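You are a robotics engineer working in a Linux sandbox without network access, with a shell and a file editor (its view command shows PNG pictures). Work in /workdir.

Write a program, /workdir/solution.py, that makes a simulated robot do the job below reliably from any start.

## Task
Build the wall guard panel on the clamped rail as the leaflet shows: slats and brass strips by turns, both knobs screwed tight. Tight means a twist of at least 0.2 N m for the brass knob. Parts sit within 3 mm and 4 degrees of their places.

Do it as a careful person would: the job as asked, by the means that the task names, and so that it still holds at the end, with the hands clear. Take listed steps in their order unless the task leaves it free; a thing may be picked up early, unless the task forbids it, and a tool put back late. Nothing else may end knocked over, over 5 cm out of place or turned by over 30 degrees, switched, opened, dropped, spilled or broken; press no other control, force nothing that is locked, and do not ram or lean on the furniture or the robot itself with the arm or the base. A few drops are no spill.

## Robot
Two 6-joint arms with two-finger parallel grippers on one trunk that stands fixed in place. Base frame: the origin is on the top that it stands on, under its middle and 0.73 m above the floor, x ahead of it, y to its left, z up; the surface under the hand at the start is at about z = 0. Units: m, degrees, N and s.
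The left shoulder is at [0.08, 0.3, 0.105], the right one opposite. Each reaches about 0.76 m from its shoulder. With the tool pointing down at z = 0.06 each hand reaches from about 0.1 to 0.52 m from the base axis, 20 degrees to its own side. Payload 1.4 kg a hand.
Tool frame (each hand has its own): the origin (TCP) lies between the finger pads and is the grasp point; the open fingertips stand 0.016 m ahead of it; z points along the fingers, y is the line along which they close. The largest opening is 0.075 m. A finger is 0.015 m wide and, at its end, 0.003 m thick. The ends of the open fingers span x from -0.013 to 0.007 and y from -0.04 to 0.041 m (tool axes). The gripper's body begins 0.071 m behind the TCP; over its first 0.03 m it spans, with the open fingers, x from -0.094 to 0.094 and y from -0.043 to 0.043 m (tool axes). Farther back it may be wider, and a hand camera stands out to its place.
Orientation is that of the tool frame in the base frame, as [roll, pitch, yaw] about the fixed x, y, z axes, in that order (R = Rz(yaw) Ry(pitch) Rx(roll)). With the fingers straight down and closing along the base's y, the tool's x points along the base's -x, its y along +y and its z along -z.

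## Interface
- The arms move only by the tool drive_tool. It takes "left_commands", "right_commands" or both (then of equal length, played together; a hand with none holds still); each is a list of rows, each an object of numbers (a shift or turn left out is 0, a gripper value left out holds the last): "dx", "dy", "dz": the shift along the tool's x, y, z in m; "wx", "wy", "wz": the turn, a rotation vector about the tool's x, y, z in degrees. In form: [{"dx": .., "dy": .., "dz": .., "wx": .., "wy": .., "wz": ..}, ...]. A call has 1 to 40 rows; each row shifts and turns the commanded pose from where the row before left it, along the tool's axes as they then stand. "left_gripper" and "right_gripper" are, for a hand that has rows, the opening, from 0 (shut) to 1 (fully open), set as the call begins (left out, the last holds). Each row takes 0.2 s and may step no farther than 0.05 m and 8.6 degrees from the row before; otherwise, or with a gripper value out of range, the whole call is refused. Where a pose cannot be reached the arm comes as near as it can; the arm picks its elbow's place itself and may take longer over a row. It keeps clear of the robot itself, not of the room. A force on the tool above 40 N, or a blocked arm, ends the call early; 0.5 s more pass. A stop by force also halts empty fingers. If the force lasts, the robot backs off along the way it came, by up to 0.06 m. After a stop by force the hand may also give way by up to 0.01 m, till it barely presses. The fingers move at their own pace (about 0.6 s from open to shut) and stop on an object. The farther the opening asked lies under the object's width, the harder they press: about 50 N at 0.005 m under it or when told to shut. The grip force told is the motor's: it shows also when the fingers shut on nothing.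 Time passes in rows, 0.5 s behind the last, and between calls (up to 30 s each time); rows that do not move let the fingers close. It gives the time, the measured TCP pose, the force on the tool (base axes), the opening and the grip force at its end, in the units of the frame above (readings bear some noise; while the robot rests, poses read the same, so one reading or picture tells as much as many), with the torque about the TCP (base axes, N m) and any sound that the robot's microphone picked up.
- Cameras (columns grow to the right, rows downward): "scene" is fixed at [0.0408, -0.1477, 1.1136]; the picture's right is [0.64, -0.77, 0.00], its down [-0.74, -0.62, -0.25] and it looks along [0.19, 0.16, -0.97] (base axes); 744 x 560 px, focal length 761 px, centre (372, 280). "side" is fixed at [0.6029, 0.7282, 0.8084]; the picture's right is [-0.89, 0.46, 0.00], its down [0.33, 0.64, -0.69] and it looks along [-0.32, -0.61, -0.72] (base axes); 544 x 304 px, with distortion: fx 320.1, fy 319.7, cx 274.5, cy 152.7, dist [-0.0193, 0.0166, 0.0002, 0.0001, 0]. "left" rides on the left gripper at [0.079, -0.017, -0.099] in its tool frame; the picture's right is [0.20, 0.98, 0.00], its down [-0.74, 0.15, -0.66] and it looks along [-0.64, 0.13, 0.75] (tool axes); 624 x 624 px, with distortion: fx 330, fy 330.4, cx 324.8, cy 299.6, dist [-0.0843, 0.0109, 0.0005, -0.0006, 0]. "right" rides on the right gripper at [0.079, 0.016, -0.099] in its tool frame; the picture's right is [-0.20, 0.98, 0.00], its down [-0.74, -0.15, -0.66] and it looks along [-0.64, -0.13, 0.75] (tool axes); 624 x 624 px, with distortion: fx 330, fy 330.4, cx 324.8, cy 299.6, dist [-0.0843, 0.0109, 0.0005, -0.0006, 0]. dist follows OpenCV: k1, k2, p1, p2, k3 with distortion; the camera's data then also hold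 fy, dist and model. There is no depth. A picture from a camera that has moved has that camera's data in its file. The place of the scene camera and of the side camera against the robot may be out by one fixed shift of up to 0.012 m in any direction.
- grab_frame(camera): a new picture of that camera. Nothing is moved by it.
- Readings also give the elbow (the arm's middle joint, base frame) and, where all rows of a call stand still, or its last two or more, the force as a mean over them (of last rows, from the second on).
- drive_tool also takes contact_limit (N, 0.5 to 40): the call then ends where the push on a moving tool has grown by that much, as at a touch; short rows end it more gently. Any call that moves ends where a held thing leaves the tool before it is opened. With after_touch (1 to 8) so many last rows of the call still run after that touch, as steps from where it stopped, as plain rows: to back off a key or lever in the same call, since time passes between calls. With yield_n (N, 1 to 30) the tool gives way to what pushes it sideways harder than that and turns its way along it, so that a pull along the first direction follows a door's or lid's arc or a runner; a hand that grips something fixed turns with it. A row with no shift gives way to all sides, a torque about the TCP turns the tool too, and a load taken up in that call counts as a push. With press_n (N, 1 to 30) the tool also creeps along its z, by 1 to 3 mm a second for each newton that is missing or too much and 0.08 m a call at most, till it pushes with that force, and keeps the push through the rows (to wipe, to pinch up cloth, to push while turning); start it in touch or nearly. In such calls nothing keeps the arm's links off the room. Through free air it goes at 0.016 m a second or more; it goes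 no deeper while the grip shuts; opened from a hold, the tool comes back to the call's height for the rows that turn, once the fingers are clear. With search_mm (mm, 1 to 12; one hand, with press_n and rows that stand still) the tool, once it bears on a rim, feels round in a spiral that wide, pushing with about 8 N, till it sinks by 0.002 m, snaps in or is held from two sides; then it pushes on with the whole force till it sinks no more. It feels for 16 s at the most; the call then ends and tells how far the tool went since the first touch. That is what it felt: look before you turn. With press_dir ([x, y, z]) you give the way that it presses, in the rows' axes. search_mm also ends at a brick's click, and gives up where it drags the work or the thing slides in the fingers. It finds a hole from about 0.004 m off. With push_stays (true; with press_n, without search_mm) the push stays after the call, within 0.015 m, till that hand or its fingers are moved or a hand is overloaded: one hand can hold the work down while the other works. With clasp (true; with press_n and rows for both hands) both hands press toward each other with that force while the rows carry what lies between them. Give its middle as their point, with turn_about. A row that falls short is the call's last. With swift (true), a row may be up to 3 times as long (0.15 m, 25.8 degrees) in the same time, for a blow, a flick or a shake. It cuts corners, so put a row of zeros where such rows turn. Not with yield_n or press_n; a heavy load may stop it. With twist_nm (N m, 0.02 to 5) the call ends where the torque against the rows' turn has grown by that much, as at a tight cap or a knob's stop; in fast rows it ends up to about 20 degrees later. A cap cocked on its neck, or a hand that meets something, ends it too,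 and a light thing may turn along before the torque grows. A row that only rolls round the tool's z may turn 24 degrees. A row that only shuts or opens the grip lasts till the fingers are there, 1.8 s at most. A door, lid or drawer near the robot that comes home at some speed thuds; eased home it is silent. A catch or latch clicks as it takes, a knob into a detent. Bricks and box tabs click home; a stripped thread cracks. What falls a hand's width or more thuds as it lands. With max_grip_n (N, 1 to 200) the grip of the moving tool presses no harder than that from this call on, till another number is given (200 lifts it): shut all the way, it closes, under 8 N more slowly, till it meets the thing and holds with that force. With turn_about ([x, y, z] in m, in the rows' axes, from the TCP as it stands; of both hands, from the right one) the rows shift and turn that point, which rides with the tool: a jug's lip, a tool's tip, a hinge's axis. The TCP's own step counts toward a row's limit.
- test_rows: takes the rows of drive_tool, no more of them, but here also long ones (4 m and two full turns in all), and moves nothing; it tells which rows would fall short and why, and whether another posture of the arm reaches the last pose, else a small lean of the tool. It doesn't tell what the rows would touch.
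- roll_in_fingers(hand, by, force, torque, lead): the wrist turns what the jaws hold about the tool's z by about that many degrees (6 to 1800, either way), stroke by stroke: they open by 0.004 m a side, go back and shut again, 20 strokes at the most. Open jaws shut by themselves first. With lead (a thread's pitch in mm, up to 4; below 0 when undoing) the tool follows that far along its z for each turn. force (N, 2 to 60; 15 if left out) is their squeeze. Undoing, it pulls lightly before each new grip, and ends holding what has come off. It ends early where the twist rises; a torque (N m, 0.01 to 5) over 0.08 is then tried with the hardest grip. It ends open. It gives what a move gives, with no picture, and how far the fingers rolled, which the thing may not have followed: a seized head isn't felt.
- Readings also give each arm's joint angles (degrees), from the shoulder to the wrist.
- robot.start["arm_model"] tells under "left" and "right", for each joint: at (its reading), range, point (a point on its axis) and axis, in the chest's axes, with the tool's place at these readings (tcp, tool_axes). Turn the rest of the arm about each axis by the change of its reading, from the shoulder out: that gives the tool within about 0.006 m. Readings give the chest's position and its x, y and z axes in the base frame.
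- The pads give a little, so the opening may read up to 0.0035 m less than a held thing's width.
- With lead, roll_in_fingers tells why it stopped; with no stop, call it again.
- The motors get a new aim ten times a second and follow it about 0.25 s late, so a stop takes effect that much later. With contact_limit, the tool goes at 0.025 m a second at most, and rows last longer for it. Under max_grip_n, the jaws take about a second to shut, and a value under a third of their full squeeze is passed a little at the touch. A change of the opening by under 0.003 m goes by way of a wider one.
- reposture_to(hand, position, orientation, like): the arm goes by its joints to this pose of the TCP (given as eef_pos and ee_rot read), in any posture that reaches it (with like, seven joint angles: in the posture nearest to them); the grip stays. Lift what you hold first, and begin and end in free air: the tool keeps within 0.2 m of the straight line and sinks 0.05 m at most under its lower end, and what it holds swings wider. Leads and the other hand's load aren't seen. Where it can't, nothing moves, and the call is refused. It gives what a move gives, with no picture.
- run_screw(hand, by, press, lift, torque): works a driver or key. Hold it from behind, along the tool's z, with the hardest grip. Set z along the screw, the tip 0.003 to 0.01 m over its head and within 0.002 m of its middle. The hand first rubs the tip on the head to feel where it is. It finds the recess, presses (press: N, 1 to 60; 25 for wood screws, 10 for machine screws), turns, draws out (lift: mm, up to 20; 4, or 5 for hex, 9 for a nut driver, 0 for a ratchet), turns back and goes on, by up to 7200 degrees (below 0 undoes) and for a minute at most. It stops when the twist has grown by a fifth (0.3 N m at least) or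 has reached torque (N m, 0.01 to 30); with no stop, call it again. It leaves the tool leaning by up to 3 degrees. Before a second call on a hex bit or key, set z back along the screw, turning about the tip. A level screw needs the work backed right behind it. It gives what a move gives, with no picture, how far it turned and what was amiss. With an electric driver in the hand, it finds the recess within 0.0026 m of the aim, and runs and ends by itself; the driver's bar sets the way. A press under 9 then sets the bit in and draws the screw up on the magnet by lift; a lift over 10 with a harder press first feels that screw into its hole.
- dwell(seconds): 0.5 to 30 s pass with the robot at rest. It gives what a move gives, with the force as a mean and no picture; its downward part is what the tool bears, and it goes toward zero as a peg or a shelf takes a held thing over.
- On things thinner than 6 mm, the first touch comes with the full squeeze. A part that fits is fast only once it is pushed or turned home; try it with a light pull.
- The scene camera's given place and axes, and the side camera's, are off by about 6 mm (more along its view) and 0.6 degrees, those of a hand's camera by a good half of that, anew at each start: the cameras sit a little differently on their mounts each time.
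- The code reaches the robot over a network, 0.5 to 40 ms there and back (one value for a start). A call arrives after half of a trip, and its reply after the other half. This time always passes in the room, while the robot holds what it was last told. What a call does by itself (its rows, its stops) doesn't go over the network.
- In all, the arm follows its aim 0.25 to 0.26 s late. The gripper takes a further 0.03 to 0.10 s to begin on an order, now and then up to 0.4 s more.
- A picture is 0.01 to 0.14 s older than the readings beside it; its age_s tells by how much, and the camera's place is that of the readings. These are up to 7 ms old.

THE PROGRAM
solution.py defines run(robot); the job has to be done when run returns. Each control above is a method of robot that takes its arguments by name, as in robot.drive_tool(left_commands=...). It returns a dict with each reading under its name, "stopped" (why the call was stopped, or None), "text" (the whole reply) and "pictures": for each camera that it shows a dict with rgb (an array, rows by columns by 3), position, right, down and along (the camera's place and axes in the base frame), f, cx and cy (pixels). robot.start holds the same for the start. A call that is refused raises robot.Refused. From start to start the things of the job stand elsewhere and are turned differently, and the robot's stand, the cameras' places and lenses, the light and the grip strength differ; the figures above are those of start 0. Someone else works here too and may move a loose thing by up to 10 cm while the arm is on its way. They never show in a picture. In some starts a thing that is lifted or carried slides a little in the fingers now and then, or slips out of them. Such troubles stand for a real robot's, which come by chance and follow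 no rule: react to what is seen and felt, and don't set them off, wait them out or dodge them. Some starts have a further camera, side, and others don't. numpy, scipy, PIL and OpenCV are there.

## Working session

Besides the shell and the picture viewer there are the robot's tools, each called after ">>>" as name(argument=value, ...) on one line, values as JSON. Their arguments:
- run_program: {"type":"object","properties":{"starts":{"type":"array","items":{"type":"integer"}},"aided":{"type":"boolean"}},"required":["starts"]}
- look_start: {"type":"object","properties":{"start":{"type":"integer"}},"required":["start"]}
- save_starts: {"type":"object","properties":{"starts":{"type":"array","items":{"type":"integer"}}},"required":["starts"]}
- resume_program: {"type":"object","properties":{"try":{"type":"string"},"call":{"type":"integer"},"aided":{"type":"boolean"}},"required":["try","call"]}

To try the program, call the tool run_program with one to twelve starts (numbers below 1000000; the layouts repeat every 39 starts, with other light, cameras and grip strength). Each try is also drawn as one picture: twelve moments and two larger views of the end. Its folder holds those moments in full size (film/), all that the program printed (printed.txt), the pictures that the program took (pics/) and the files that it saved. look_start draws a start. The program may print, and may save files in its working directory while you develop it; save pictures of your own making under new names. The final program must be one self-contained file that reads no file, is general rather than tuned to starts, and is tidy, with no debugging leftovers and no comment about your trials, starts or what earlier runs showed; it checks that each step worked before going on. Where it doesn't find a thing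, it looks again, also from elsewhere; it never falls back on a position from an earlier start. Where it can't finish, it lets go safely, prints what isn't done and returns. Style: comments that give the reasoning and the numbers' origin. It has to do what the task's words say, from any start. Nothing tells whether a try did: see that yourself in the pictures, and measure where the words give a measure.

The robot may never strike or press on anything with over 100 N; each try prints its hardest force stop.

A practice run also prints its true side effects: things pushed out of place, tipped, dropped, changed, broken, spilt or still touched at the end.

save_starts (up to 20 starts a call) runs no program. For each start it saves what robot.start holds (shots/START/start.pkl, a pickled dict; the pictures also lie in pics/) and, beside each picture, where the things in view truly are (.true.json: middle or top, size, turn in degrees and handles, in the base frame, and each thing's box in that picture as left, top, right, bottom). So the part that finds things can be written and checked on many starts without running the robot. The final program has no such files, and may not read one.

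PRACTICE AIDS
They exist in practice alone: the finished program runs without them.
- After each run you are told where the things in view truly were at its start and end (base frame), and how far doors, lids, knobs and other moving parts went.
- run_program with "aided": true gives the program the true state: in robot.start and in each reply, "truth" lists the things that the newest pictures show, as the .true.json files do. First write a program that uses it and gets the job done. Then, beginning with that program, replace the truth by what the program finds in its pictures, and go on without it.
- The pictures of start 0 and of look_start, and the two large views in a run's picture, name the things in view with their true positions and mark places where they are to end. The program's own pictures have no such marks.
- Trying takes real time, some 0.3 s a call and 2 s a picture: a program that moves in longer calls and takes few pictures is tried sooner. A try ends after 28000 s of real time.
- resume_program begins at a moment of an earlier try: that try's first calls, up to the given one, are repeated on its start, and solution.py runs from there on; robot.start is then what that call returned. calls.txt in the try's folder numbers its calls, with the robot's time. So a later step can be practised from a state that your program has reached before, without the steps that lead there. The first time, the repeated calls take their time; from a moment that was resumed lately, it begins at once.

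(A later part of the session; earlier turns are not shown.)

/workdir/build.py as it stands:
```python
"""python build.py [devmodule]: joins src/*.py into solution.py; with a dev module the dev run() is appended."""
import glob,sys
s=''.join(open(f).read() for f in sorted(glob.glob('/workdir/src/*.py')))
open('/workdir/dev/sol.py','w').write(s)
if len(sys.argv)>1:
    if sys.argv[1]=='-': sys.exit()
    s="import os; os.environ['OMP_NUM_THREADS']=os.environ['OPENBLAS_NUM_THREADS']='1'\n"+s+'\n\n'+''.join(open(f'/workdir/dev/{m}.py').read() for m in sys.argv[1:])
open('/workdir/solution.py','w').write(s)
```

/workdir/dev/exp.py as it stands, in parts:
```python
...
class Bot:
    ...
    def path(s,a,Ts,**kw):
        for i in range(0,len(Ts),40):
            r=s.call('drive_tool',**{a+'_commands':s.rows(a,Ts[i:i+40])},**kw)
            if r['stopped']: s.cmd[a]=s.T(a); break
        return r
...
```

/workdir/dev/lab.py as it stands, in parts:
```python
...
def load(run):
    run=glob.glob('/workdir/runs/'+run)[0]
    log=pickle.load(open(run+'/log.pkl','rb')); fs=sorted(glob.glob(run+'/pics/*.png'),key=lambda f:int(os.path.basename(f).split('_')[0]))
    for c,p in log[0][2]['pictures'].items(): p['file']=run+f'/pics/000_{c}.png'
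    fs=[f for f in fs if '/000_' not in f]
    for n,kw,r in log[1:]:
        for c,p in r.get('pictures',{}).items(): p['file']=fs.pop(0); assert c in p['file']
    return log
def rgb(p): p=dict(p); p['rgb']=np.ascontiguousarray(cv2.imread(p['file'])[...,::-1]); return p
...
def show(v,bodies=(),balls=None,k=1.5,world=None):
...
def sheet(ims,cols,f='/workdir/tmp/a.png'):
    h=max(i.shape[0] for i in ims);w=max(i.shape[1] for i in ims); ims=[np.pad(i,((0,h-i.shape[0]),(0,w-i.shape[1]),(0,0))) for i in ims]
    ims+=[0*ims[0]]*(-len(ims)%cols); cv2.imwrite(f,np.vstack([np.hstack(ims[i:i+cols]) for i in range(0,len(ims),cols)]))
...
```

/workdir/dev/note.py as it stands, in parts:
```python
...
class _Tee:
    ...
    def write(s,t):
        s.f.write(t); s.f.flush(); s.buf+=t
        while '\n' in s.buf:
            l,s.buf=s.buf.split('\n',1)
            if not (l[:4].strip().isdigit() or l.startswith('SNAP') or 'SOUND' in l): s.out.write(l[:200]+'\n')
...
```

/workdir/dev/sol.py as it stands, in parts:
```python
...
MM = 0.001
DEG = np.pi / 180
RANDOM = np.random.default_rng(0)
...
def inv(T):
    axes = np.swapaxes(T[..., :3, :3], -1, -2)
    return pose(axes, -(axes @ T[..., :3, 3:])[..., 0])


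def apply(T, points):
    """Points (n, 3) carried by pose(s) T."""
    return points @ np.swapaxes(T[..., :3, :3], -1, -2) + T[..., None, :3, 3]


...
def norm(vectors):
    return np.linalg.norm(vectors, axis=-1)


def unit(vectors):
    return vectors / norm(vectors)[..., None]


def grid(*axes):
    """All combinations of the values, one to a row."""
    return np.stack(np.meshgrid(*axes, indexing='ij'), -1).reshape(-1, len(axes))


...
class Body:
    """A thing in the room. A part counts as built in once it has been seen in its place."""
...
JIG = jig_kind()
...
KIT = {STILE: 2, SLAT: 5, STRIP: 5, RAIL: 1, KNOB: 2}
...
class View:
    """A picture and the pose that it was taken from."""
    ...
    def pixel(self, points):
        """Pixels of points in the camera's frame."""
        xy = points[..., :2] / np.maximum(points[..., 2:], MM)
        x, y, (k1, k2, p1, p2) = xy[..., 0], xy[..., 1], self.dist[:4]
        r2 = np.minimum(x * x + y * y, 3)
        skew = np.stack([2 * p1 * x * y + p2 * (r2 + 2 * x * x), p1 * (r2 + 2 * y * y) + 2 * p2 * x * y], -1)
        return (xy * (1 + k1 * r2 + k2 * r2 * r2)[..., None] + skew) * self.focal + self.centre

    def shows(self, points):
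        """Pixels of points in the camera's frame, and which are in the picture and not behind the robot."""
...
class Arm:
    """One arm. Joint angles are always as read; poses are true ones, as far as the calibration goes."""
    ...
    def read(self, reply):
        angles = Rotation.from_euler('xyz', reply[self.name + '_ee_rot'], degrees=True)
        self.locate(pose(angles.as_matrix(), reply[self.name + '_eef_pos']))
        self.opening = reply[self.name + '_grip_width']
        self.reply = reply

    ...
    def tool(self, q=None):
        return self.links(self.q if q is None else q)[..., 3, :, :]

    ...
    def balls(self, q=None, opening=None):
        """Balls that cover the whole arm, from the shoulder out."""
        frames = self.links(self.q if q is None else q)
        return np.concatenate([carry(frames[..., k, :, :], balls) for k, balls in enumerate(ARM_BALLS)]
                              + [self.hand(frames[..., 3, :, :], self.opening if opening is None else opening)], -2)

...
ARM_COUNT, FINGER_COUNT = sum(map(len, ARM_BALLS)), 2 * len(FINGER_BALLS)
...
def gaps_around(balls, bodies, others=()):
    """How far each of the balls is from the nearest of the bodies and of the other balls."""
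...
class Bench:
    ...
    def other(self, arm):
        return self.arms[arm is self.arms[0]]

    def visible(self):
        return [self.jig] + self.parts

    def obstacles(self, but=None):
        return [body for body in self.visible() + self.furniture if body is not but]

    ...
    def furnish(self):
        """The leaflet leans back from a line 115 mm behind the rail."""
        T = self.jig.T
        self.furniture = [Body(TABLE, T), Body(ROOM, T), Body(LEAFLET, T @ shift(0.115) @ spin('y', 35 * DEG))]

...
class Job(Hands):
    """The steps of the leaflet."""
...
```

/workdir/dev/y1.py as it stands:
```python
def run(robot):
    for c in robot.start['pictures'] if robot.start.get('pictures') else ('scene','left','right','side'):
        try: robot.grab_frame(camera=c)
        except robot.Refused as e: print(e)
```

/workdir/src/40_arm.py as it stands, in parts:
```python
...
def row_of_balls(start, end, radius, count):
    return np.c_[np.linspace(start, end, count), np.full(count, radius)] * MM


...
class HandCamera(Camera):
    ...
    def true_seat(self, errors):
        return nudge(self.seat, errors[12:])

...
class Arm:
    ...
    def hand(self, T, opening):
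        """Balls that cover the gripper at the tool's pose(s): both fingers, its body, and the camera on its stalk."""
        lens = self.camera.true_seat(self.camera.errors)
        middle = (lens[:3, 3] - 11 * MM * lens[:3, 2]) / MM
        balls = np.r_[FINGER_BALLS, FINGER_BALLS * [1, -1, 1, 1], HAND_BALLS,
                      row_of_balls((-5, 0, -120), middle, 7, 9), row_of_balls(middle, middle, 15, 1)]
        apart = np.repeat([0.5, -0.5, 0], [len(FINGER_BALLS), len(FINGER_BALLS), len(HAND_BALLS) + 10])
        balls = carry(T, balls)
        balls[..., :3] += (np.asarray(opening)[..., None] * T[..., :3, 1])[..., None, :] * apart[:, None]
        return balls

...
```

View /workdir/tmp/a.png

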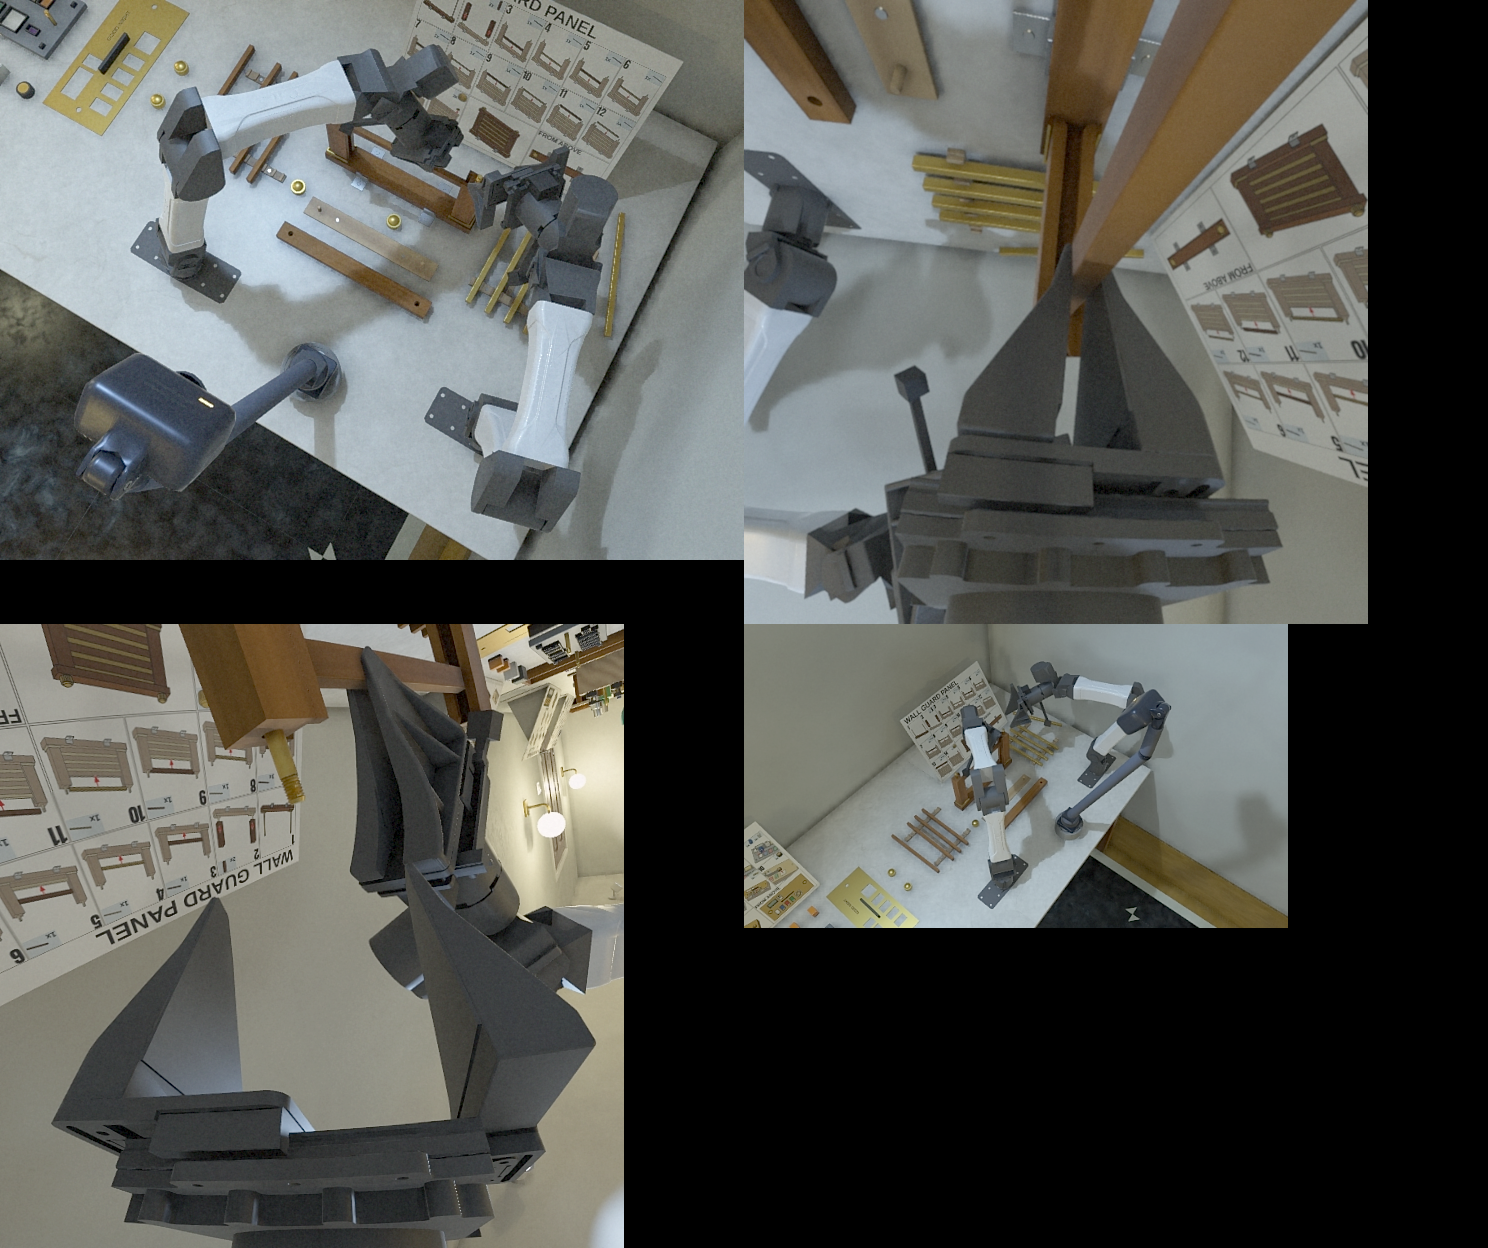

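```bash
cd /workdir && cat >> dev/lab.py <<'EOF'
def state(run,snap,call):
    """job as of snapshot, arms as read at the given call"""
    d=glob.glob('/workdir/runs/'+run)[0]; S=pickle.load(open(f'{d}/snap{snap}.pkl','rb')); log=pickle.load(open(d+'/log.pkl','rb'))
    class R: start=S['start']
    job=Job(R); K={k.name:k for k in KIT}; job.jig=Body(JIG,S['jig']); job.furnish()
    for n,T,b,st in S['parts']: p=Body(K[n],T); p.built,p.staged=b,st; job.parts.append(p)
    for c in job.fixed+[a.camera for a in job.arms]: c.errors,c.doubt=S['cams'][c.name]
    for a,(aim,droop,drag,seat) in zip(job.arms,S['arms']): a.aim,a.droop,a.drag,a.camera.seat=aim,droop,drag,seat
    for n,kw,r in log[:call+1]:
        if 'time' in r and 'left_eef_pos' in r:
            for a in job.arms: a.read(r)
    return job,log
def picture(job,f):
    p=json.load(open(f[:-4]+'.json')); p['rgb']=np.ascontiguousarray(cv2.imread(f)[...,::-1]); name=f[:-4].split('_')[-1]
    v=View({c.name:c for c in job.fixed+[a.camera for a in job.arms]}[name],p); return v
def draw_balls(im,v,B,k=1,col=(0,255,255)):
    c=apply(inv(v.T),B[:,:3]); P=v.pixel(c)
    for p,d,r in zip(P,c,B[:,3]):
        if d[2]>.02 and abs(p).max()<3000: cv2.circle(im,tuple(int(a) for a in (p+.5)*k),int(r/norm(d)*v.focal[0]*k),col,1,cv2.LINE_AA)
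    return im
EOF
python build.py - ; cat > tmp/q1.py <<'EOF'
import sys; sys.path.insert(0,'/workdir/dev')
from lab import *
job,log=state('012_start36',158,226); a=job.arms[0]; B=a.balls(); J=job.jig.T[:3,3]
print('tool',(a.tool()[:3,3]-J)/MM,a.tool()[:3,:3].ravel(),a.q/DEG); print('cam',(B[-1,:3]-J)/MM)
for b in job.obstacles():
    G=gaps_around(B,[b])
    if G.min()<.03: print(b.kind.name,(b.T[:3,3]-J)/MM,G.min()/MM,G.argmin(),len(B),(B[G.argmin(),:3]-J)/MM)
print('other',gaps_around(B,[],job.arms[1].balls()).min())
ims=[]
for f in ('264_right','262_scene'):
    v=picture(job,f'/workdir/runs/013_start36/pics/{f}.png'); im=show(v,job.visible(),k=2); ims.append(draw_balls(im,v,np.r_[B[:ARM_COUNT],B[ARM_COUNT+FINGER_COUNT:]],2))
sheet([ims[0][:900,400:1248],ims[1][:600,300:1100]],2)
EOF
python tmp/q1.py
```

```text
tool [  1.72 -38.47 150.51] [ 0.03  1.    0.03  0.8  -0.01 -0.61 -0.61  0.04 -0.79] [-38.74  18.29  80.52  52.54  26.09  48.15]
cam [-20.36  86.72 182.44]
clamped rail [0. 0. 0.] 25.706413754837147 142 143 [-20.36  86.72 182.44]
stile [ -0.64 124.45  99.03] 7.247915070857664 142 143 [-20.36  86.72 182.44]
other 0.03
```

View /workdir/tmp/a.png

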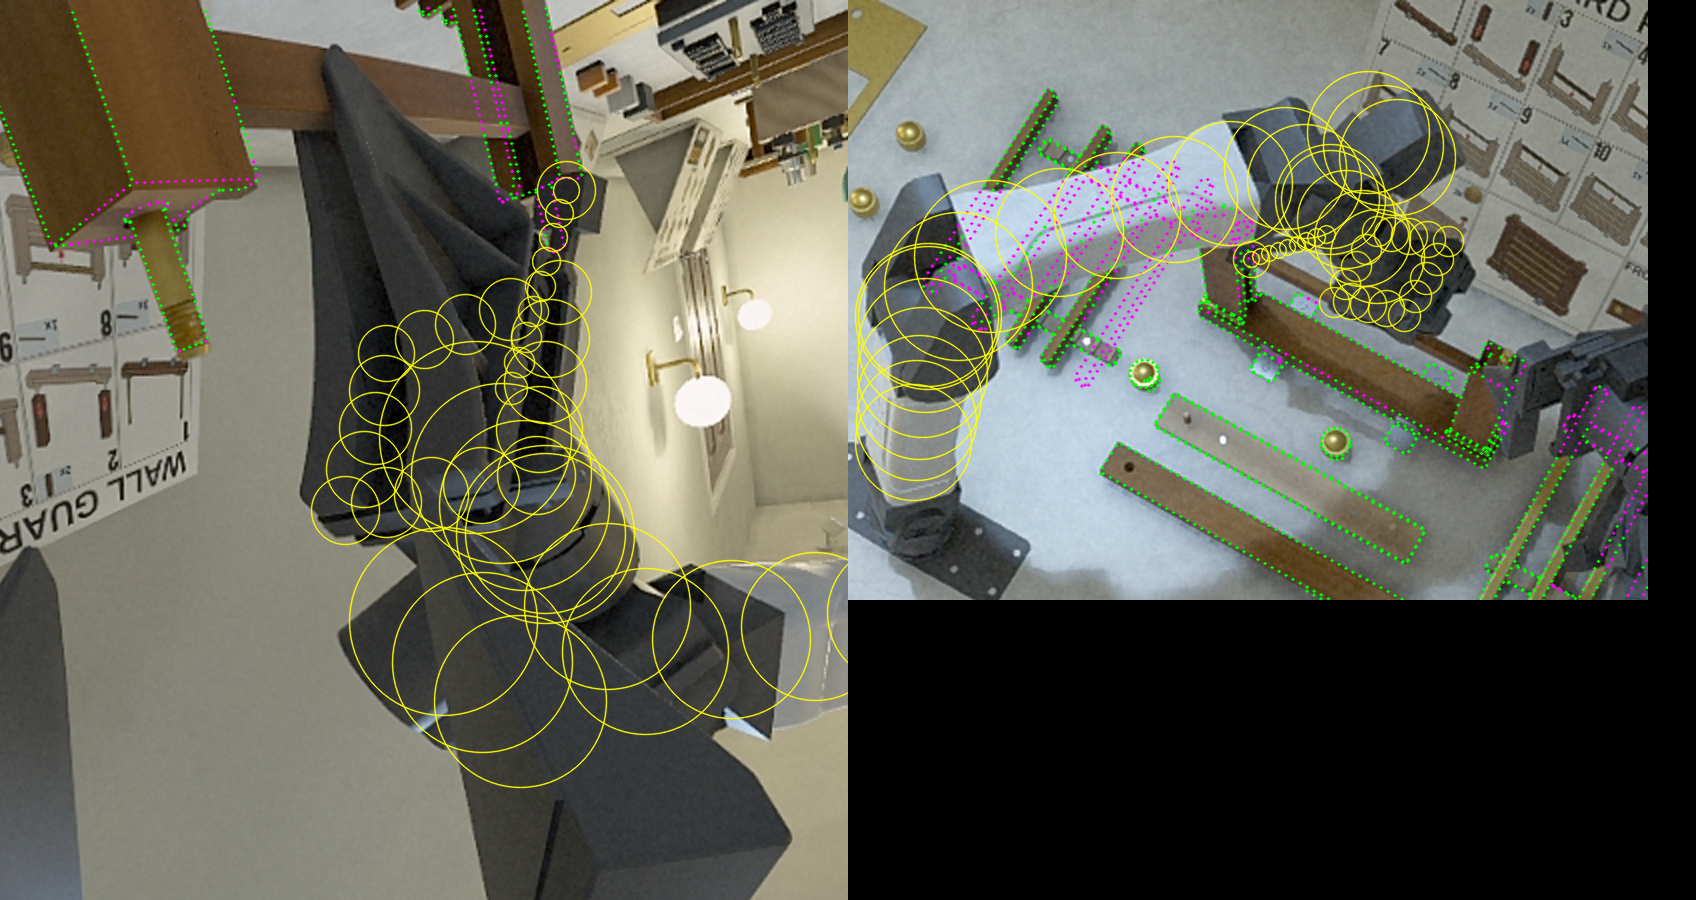

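```bash
cd /workdir && cat > tmp/q2.py <<'EOF'
import sys; sys.path.insert(0,'/workdir/dev')
from lab import *
for s in (36,19,24):
    job,log=state(f'012_start{s}',50,50)
    for a in job.arms:
        e=a.camera.errors; sd=np.sqrt(np.diag(a.camera.doubt)); print(s,a.name,'seat',a.camera.seat[:3,3]/MM,a.camera.seat[:3,2],'err',e[12:15]/DEG,e[15:]/MM,'sd',sd[15:]/MM,'joints',e[6:12]/DEG)
for s in range(0,40,4):
    st=pickle.load(open(f'/workdir/shots/{s}/start.pkl','rb'))
    class R: start=st
    print(s,*[(Arm(R,n).camera.seat[:3,3]/MM,Arm(R,n).camera.seat[:3,2]) for n in('left','right')])
ims=[]
for s,call,f in((36,226,'/workdir/runs/013_start36/pics/263_left.png'),(36,226,'/workdir/runs/013_start36/pics/264_right.png')):
    job,log=state(f'012_start{s}',158,call); v=picture(job,f); im=show(v,k=1.4)
    for a in job.arms:
        B=a.balls(); draw_balls(im,v,B[ARM_COUNT:] if a.camera is not v.camera else B[ARM_COUNT:ARM_COUNT+FINGER_COUNT],1.4)
    ims.append(im)
sheet(ims,2)
EOF
python tmp/q2.py
```

```text
36 left seat [ 79.28 -16.49 -98.55] [-0.64  0.13  0.75] err [-0.05 -0.09  0.04] [-6.95 -3.79  4.87] sd [0.34 0.83 0.49] joints [ 0.15 -0.21  0.05  1.51  1.87 -2.22]
36 right seat [ 78.45  17.12 -99.14] [-0.64 -0.13  0.75] err [-0.18 -0.11 -0.1 ] [-4.11  4.06  6.93] sd [0.34 0.84 0.49] joints [ 0.2   0.58 -0.49 -1.84  2.26  0.  ]
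19 left seat [ 78.84 -16.64 -98.84] [-0.64  0.13  0.75] err [ 0.09 -0.07  0.08] [-1.88 -0.9  -2.64] sd [0.34 0.86 0.48] joints [-0.21  0.49 -0.54 -0.54 -1.73  2.33]
19 right seat [ 79.78  16.65 -99.22] [-0.64 -0.13  0.76] err [-0.11 -0.01  0.02] [ 0.78 -1.96 -5.55] sd [0.3  0.87 0.44] joints [-0.17  0.25 -0.03  3.22 -0.68 -0.77]
24 left seat [ 79.09 -16.08 -98.85] [-0.64  0.13  0.75] err [-0.37 -0.15 -0.09] [-1.37  0.8   4.43] sd [0.3  0.85 0.46] joints [-0.26  0.27 -0.35  0.92 -1.88 -2.89]
24 right seat [ 78.74  15.39 -99.23] [-0.64 -0.13  0.75] err [ 0.51  0.21 -0.03] [-3.07 -0.14  4.5 ] sd [0.31 0.84 0.47] joints [ 0.17 -0.22 -0.07  2.34  1.44 -1.05]
0 (array([ 78.66, -16.12, -98.66]), array([-0.64,  0.13,  0.75])) (array([ 79.34,  15.51, -99.14]), array([-0.64, -0.13,  0.75]))
4 (array([ 79.31, -16.62, -98.78]), array([-0.64,  0.13,  0.75])) (array([ 78.59,  17.01, -99.27]), array([-0.64, -0.13,  0.75]))
8 (array([ 78.81, -15.84, -98.65]), array([-0.64,  0.13,  0.76])) (array([ 79.19,  15.22, -99.19]), array([-0.64, -0.14,  0.75]))
12 (array([ 78.89, -16.24, -98.71]), array([-0.64,  0.13,  0.75])) (array([ 79.58,  15.65, -99.17]), array([-0.64, -0.13,  0.75]))
16 (array([ 79.09, -16.92, -98.64]), array([-0.64,  0.13,  0.75])) (array([ 78.74,  17.41, -99.15]), array([-0.64, -0.13,  0.75]))
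20 (array([ 79.45, -16.75, -99.24]), array([-0.64,  0.13,  0.75])) (array([ 78.37,  17.15, -99.08]), array([-0.64, -0.13,  0.75]))
24 (array([ 79.09, -16.08, -98.85]), array([-0.64,  0.13,  0.75])) (array([ 78.74,  15.39, -99.23]), array([-0.64, -0.13,  0.75]))
28 (array([ 78.96, -16.85, -98.88]), array([-0.64,  0.13,  0.75])) (array([ 78.82,  17.66, -98.93]), array([-0.64, -0.13,  0.75]))
32 (array([ 78.74, -15.84, -98.85]), array([-0.64,  0.13,  0.76])) (array([ 79.45,  15.41, -98.97]), array([-0.64, -0.13,  0.76]))
36 (array([ 79.28, -16.49, -98.55]), array([-0.64,  0.13,  0.75])) (array([ 78.45,  17.12, -99.14]), array([-0.64, -0.13,  0.75]))
```

View /workdir/tmp/a.png

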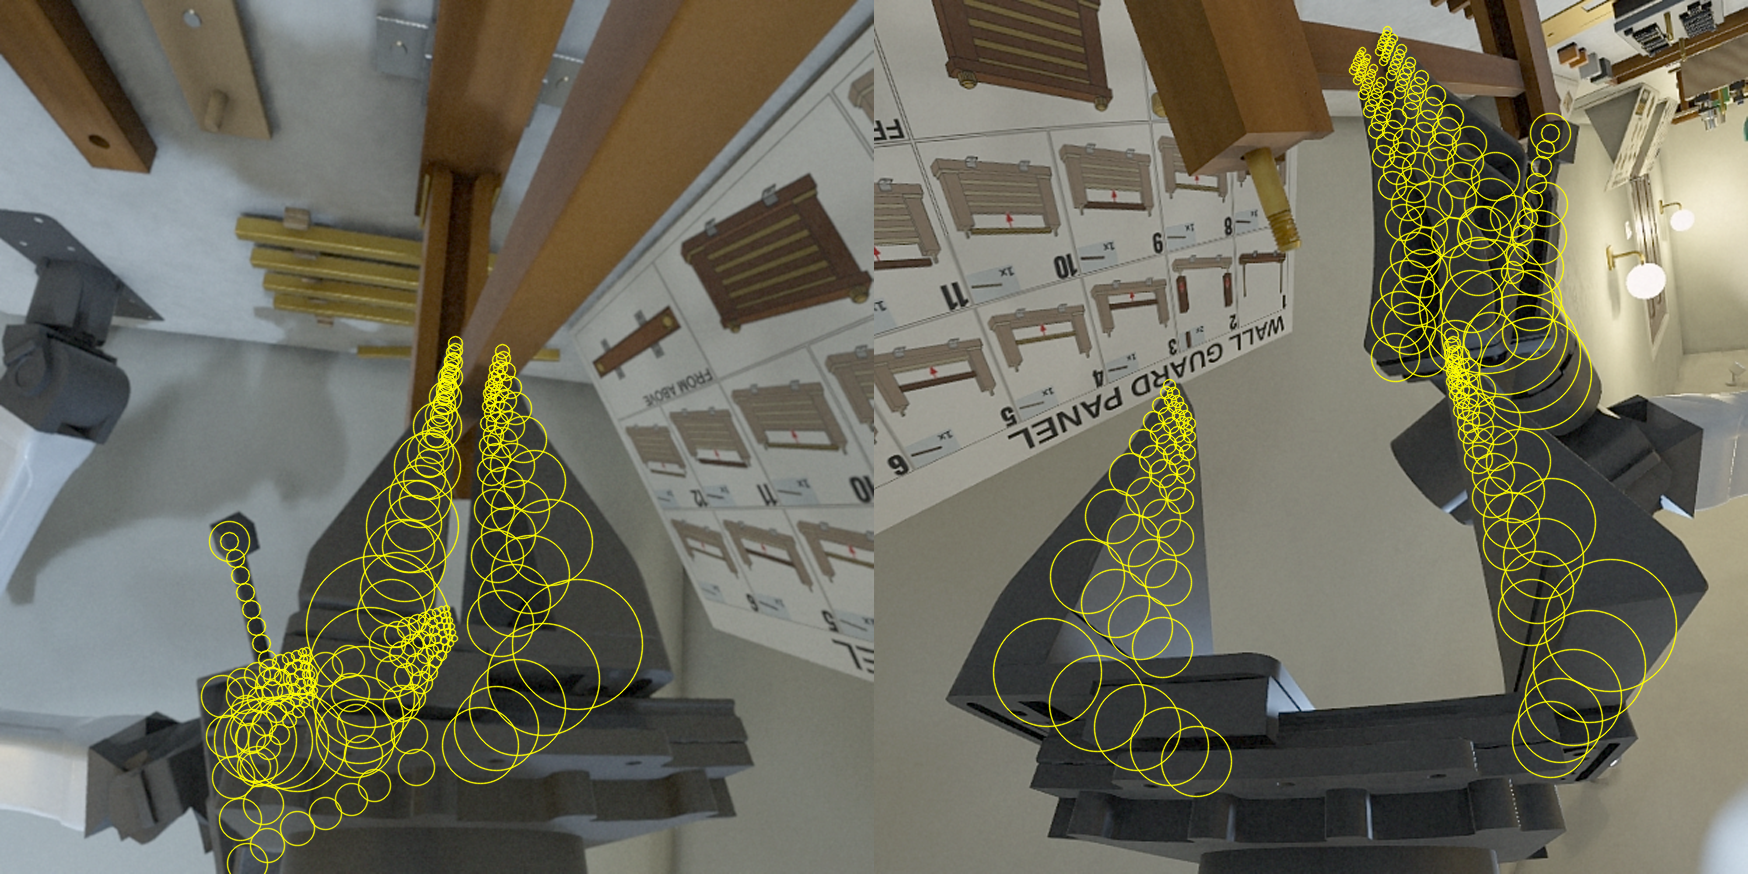

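```bash
cd /workdir && sed -i 's/        lens = self.camera.true_seat(self.camera.errors)\n//' src/40_arm.py && python - <<'EOF'
p='/workdir/src/40_arm.py'; s=open(p).read()
s=s.replace('''        lens = self.camera.true_seat(self.camera.errors)
        middle = (lens[:3, 3] - 11 * MM * lens[:3, 2]) / MM
''','''        middle = apply(self.camera.seat, np.array([[0, 0, -11 * MM]]))[0] / MM      # the housing is where it is said to be
''')
open(p,'w').write(s)
EOF
python build.py - ; cat > tmp/q3.py <<'EOF'
import sys; sys.path.insert(0,'/workdir/dev')
from lab import *
ims=[]
for s in (36,19,24):
    d=f'/workdir/runs/012_start{s}'; log=load(f'012_start{s}'); got=0; last=None
    job,_=state(f'012_start{s}',50,50)
    for i,(n,kw,r) in enumerate(log):
        if 'left_eef_pos' in r:
            for a in job.arms: a.read(r)
        for c,p in r.get('pictures',{}).items():
            if i>50 and c in('left','right'):
                a=job.arms[c=='left']; v=View(job.other(a).camera,rgb(p)); B=a.balls()[-10:]; P=apply(inv(v.T),B[-1:,:3])
                if v.shows(P)[1][0] and norm(P)[0]<.33 and got<6 and (last is None or norm(P-last)[0]>.03):
                    last=P; got+=1; k=4; r_=36; c0=v.pixel(P)[0].round().astype(int)
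                    im=draw_balls(show(v,k=k),v,B,k); im=np.pad(im,((200,200),(200,200),(0,0)))
                    ims.append(im[200+(c0[1]-r_)*k:200+(c0[1]+r_)*k,200+(c0[0]-r_)*k:200+(c0[0]+r_)*k])
sheet(ims,6)
EOF
python tmp/q3.py
```

```text
(no output)
```

View /workdir/tmp/a.png

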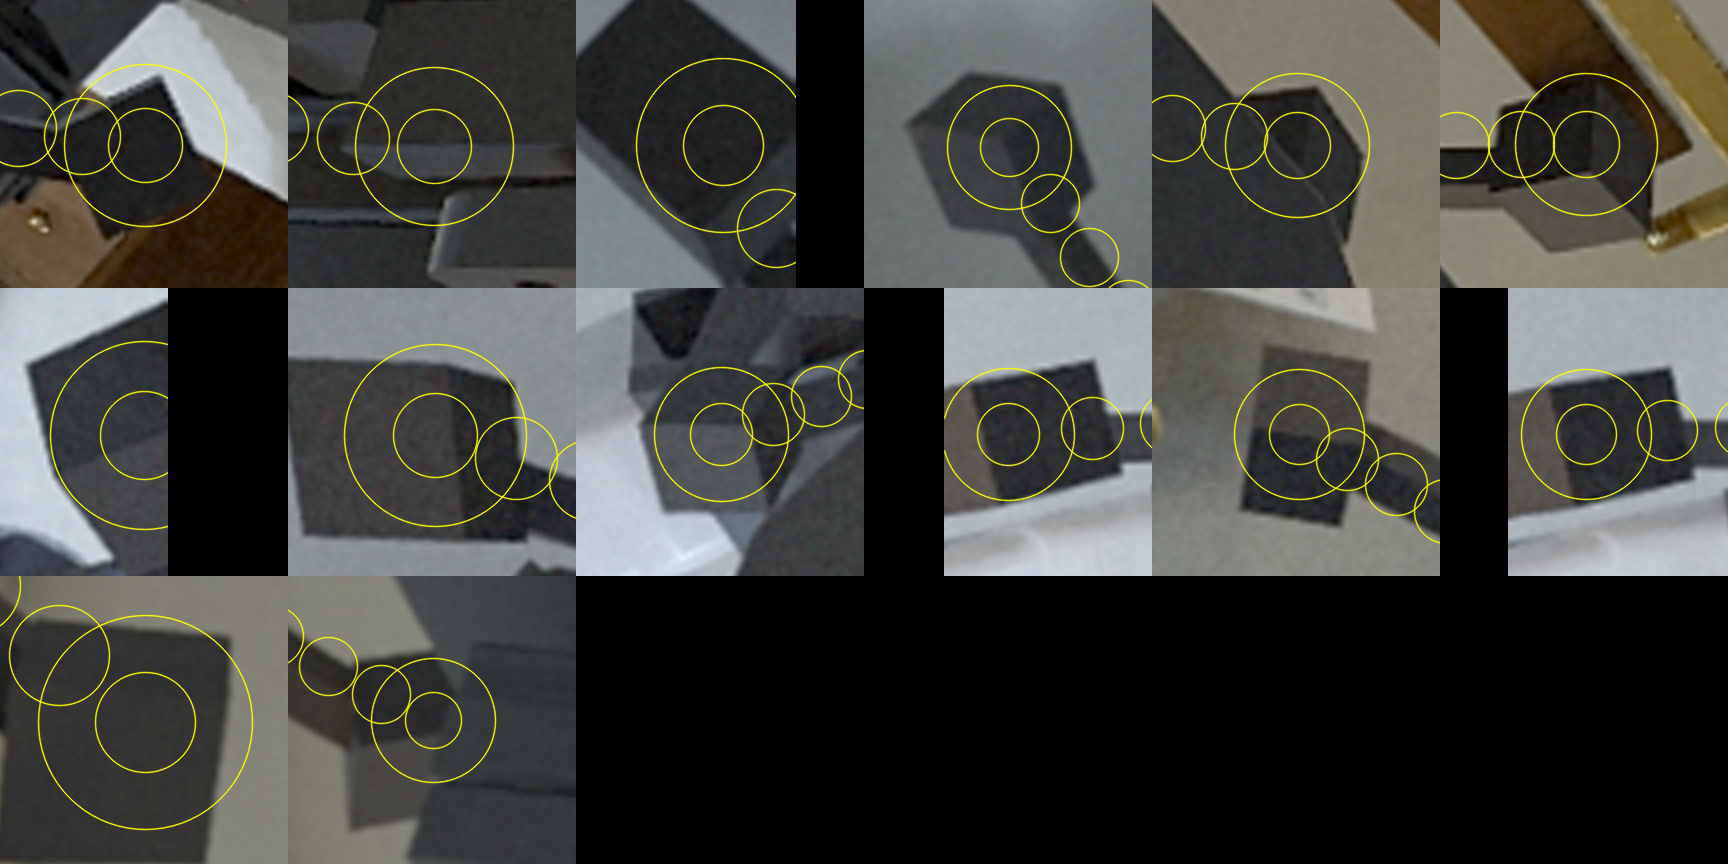

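```bash
cd /workdir && cat > tmp/q4.py <<'EOF'
import sys; sys.path.insert(0,'/workdir/dev')
from lab import *
from scipy.optimize import minimize
for s in (36,19,24):
    log=load(f'012_start{s}'); job,_=state(f'012_start{s}',50,50); O={'left':[],'right':[]}
    for i,(n,kw,r) in enumerate(log):
        if 'left_eef_pos' in r:
            for a in job.arms: a.read(r)
        for c,p in r.get('pictures',{}).items():
            if i>50 and c in('left','right'):
                a=job.arms[c=='left']; v=View(job.other(a).camera,rgb(p)); T=a.tool()@a.camera.seat; P=apply(inv(v.T),T[None,:3,3]); L=O[a.name]
                if v.shows(P)[1][0] and norm(P)[0]<.42 and norm(P[0,:2])<.9*P[0,2] and all(norm(P-o[2])[0]>.02 for o in L):
                    g=cv2.GaussianBlur(np.log(v.rgb.astype('f4').mean(2)+15),(0,0),1.2); L.append((v,T,P,np.dstack([cv2.Sobel(g,-1,1,0),cv2.Sobel(g,-1,0,1)])/8))
    for name,L in O.items():
        def cost(x):
            t=0
            for v,T,_,G in L:
                C=v.pixel(apply(inv(v.T)@T,(grid(*[[-1,1]]*3)*x[3:6]+x[:3])*MM)); H=C[ConvexHull(C).vertices]; D=np.roll(H,-1,0)-H
                S=(H[:,None]+D[:,None]*np.linspace(.1,.9,8)[:,None]); N=unit(D)[:,::-1]*[1,-1]
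                g=cv2.remap(G,S.astype('f4'),None,cv2.INTER_LINEAR); t+=(np.tanh((g*N[:,None]).sum(-1)*10).mean(1)*norm(D)).sum()/norm(D).sum()
            return -t/len(L)
        if len(L)<3: continue
        R=[minimize(cost,np.r_[0,0,-12,12,12,12]+RANDOM.normal(0,1.5,6),method='Nelder-Mead',options=dict(initial_simplex=None,maxfev=500,xatol=.1,fatol=1e-3)) for _ in range(6)]
        b=min(R,key=lambda r:r.fun); a=job.arms[name=='right']
        print(s,name,len(L),b.x,round(b.fun,2),'lens err (cam frame)',a.camera.errors[15:]@a.camera.seat[:3,:3]/MM,'middle in tool',apply(a.camera.seat,b.x[None,:3]*MM)/MM)
EOF
python tmp/q4.py
```

```text
36 left 9 [  0.43   2.38 -15.51   8.77   9.25  12.67] -0.3 lens err (cam frame) [-5.12  1.34  7.64] middle in tool [[  87.6   -17.77 -111.81]]
36 right 7 [  1.82   1.03 -11.03   9.9   10.26  10.44] -0.63 lens err (cam frame) [ 4.81 -2.15  7.33] middle in tool [[  84.42   20.22 -108.13]]
19 right 8 [  0.13   1.57 -12.31  10.96   9.36  11.22] -0.38 lens err (cam frame) [-2.08  3.36 -4.43] middle in tool [[  86.49   18.19 -109.54]]
24 left 4 [  1.22   1.76 -13.04  11.03   9.97  10.58] -0.57 lens err (cam frame) [ 0.5  -1.77  4.33] middle in tool [[  86.41  -16.36 -109.85]]
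24 right 4 [  0.21   2.48 -14.22   8.78   9.83  11.29] -0.51 lens err (cam frame) [ 0.5  -0.67  5.39] middle in tool [[  86.01   17.12 -111.58]]
```

```bash
cd /workdir && python - <<'EOF'
p='/workdir/src/40_arm.py'; s=open(p).read()
s=s.replace('''        middle = apply(self.camera.seat, np.array([[0, 0, -11 * MM]]))[0] / MM      # the housing is where it is said to be
''','''        middle = (86, -18 * self.side, -110)        # of the camera's housing, a cube of 20 mm
''').replace("row_of_balls(middle, middle, 15, 1)","row_of_balls(middle, middle, 17, 1)")
open(p,'w').write(s)
EOF
python build.py y1
```

```text
(no output)
```

>>> resume_program(try="012_start19", call=92)

```text
start 19: the program ran to its end; ended at 217 s after 4 calls; force stops 0; side effects: panel stile1 is still touched; picture: runs/014_start19/film.png
truly, at the start (base frame, m): grooved stile middle [0.422, -0.147, 0.076], turned 91.0 degrees; grooved stile middle [0.405, -0.041, 0.076], turned -60.0 degrees; teak slat middle [0.297, 0.36, 0.009], turned 8.0 degrees; brass strip middle [0.256, -0.157, 0.006], turned 89.0 degrees; teak slat middle [0.305, 0.252, 0.015], turned 0.0 degrees; brass strip middle [0.305, -0.308, 0.012], turned 0.0 degrees; teak slat middle [0.305, 0.215, 0.015], turned 0.0 degrees; brass strip middle [0.305, -0.345, 0.012], turned 0.0 degrees; teak slat middle [0.305, 0.178, 0.015], turned 0.0 degrees; brass strip middle [0.305, -0.382, 0.012], turned 0.0 degrees; teak slat middle [0.311, 0.109, 0.009], turned -1.0 degrees; brass strip middle [0.367, -0.44, 0.006], turned -4.0 degrees; top rail middle [0.084, -0.049, 0.009], turned -89.0 degrees; brass knob middle [0.186, 0.02, 0.014], turned 127.0 degrees; brass knob middle [0.186, -0.068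, 0.014], turned -16.0 degrees; plate nut middle [0.325, 0.415, 0.01], turned 90.0 degrees
truly, at the end (base frame, m): grooved stile middle [0.422, -0.147, 0.076], turned 91.0 degrees; grooved stile middle [0.327, 0.056, 0.269], turned -92.0 degrees; teak slat middle [0.297, 0.36, 0.009], turned 8.0 degrees; brass strip middle [0.256, -0.157, 0.006], turned 89.0 degrees; teak slat middle [0.305, 0.252, 0.015], turned 0.0 degrees; brass strip middle [0.305, -0.308, 0.012], turned 0.0 degrees; teak slat middle [0.305, 0.215, 0.015], turned 0.0 degrees; brass strip middle [0.305, -0.345, 0.012], turned 0.0 degrees; teak slat middle [0.305, 0.178, 0.015], turned 0.0 degrees; brass strip middle [0.305, -0.382, 0.012], turned 0.0 degrees; teak slat middle [0.311, 0.109, 0.009], turned -1.0 degrees; brass strip middle [0.367, -0.44, 0.006], turned -4.0 degrees; top rail middle [0.084, -0.049, 0.009], turned -89.0 degrees; brass knob middle [0.186, 0.02, 0.014], turned 127.0 degrees; brass knob middle [0.186, -0.068, 0.014], turned -16.0 degrees; leaflet middle [0.555, -0.026, 0.133], turned -88.0 degrees
```

```bash
cd /workdir && python - <<'EOF'
import cv2,glob,numpy as np
fs=[f for f in sorted(glob.glob('/workdir/runs/014_start19/pics/*.png')) if '000_' not in f][-4:]
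print(fs)
g=lambda f:(255*(cv2.imread(f)/255.)**.6).astype('u1')
z=g('/workdir/runs/013_start36/pics/264_right.png')[90:200,240:340]
a=np.hstack([g(f) for f in fs if 'left' in f or 'right' in f]+[cv2.resize(z,(567,624),interpolation=cv2.INTER_CUBIC)]); cv2.imwrite('/workdir/tmp/a.png',a)
EOF
```

```text
['/workdir/runs/014_start19/pics/115_scene.png', '/workdir/runs/014_start19/pics/116_left.png', '/workdir/runs/014_start19/pics/117_right.png', '/workdir/runs/014_start19/pics/118_side.png']
```

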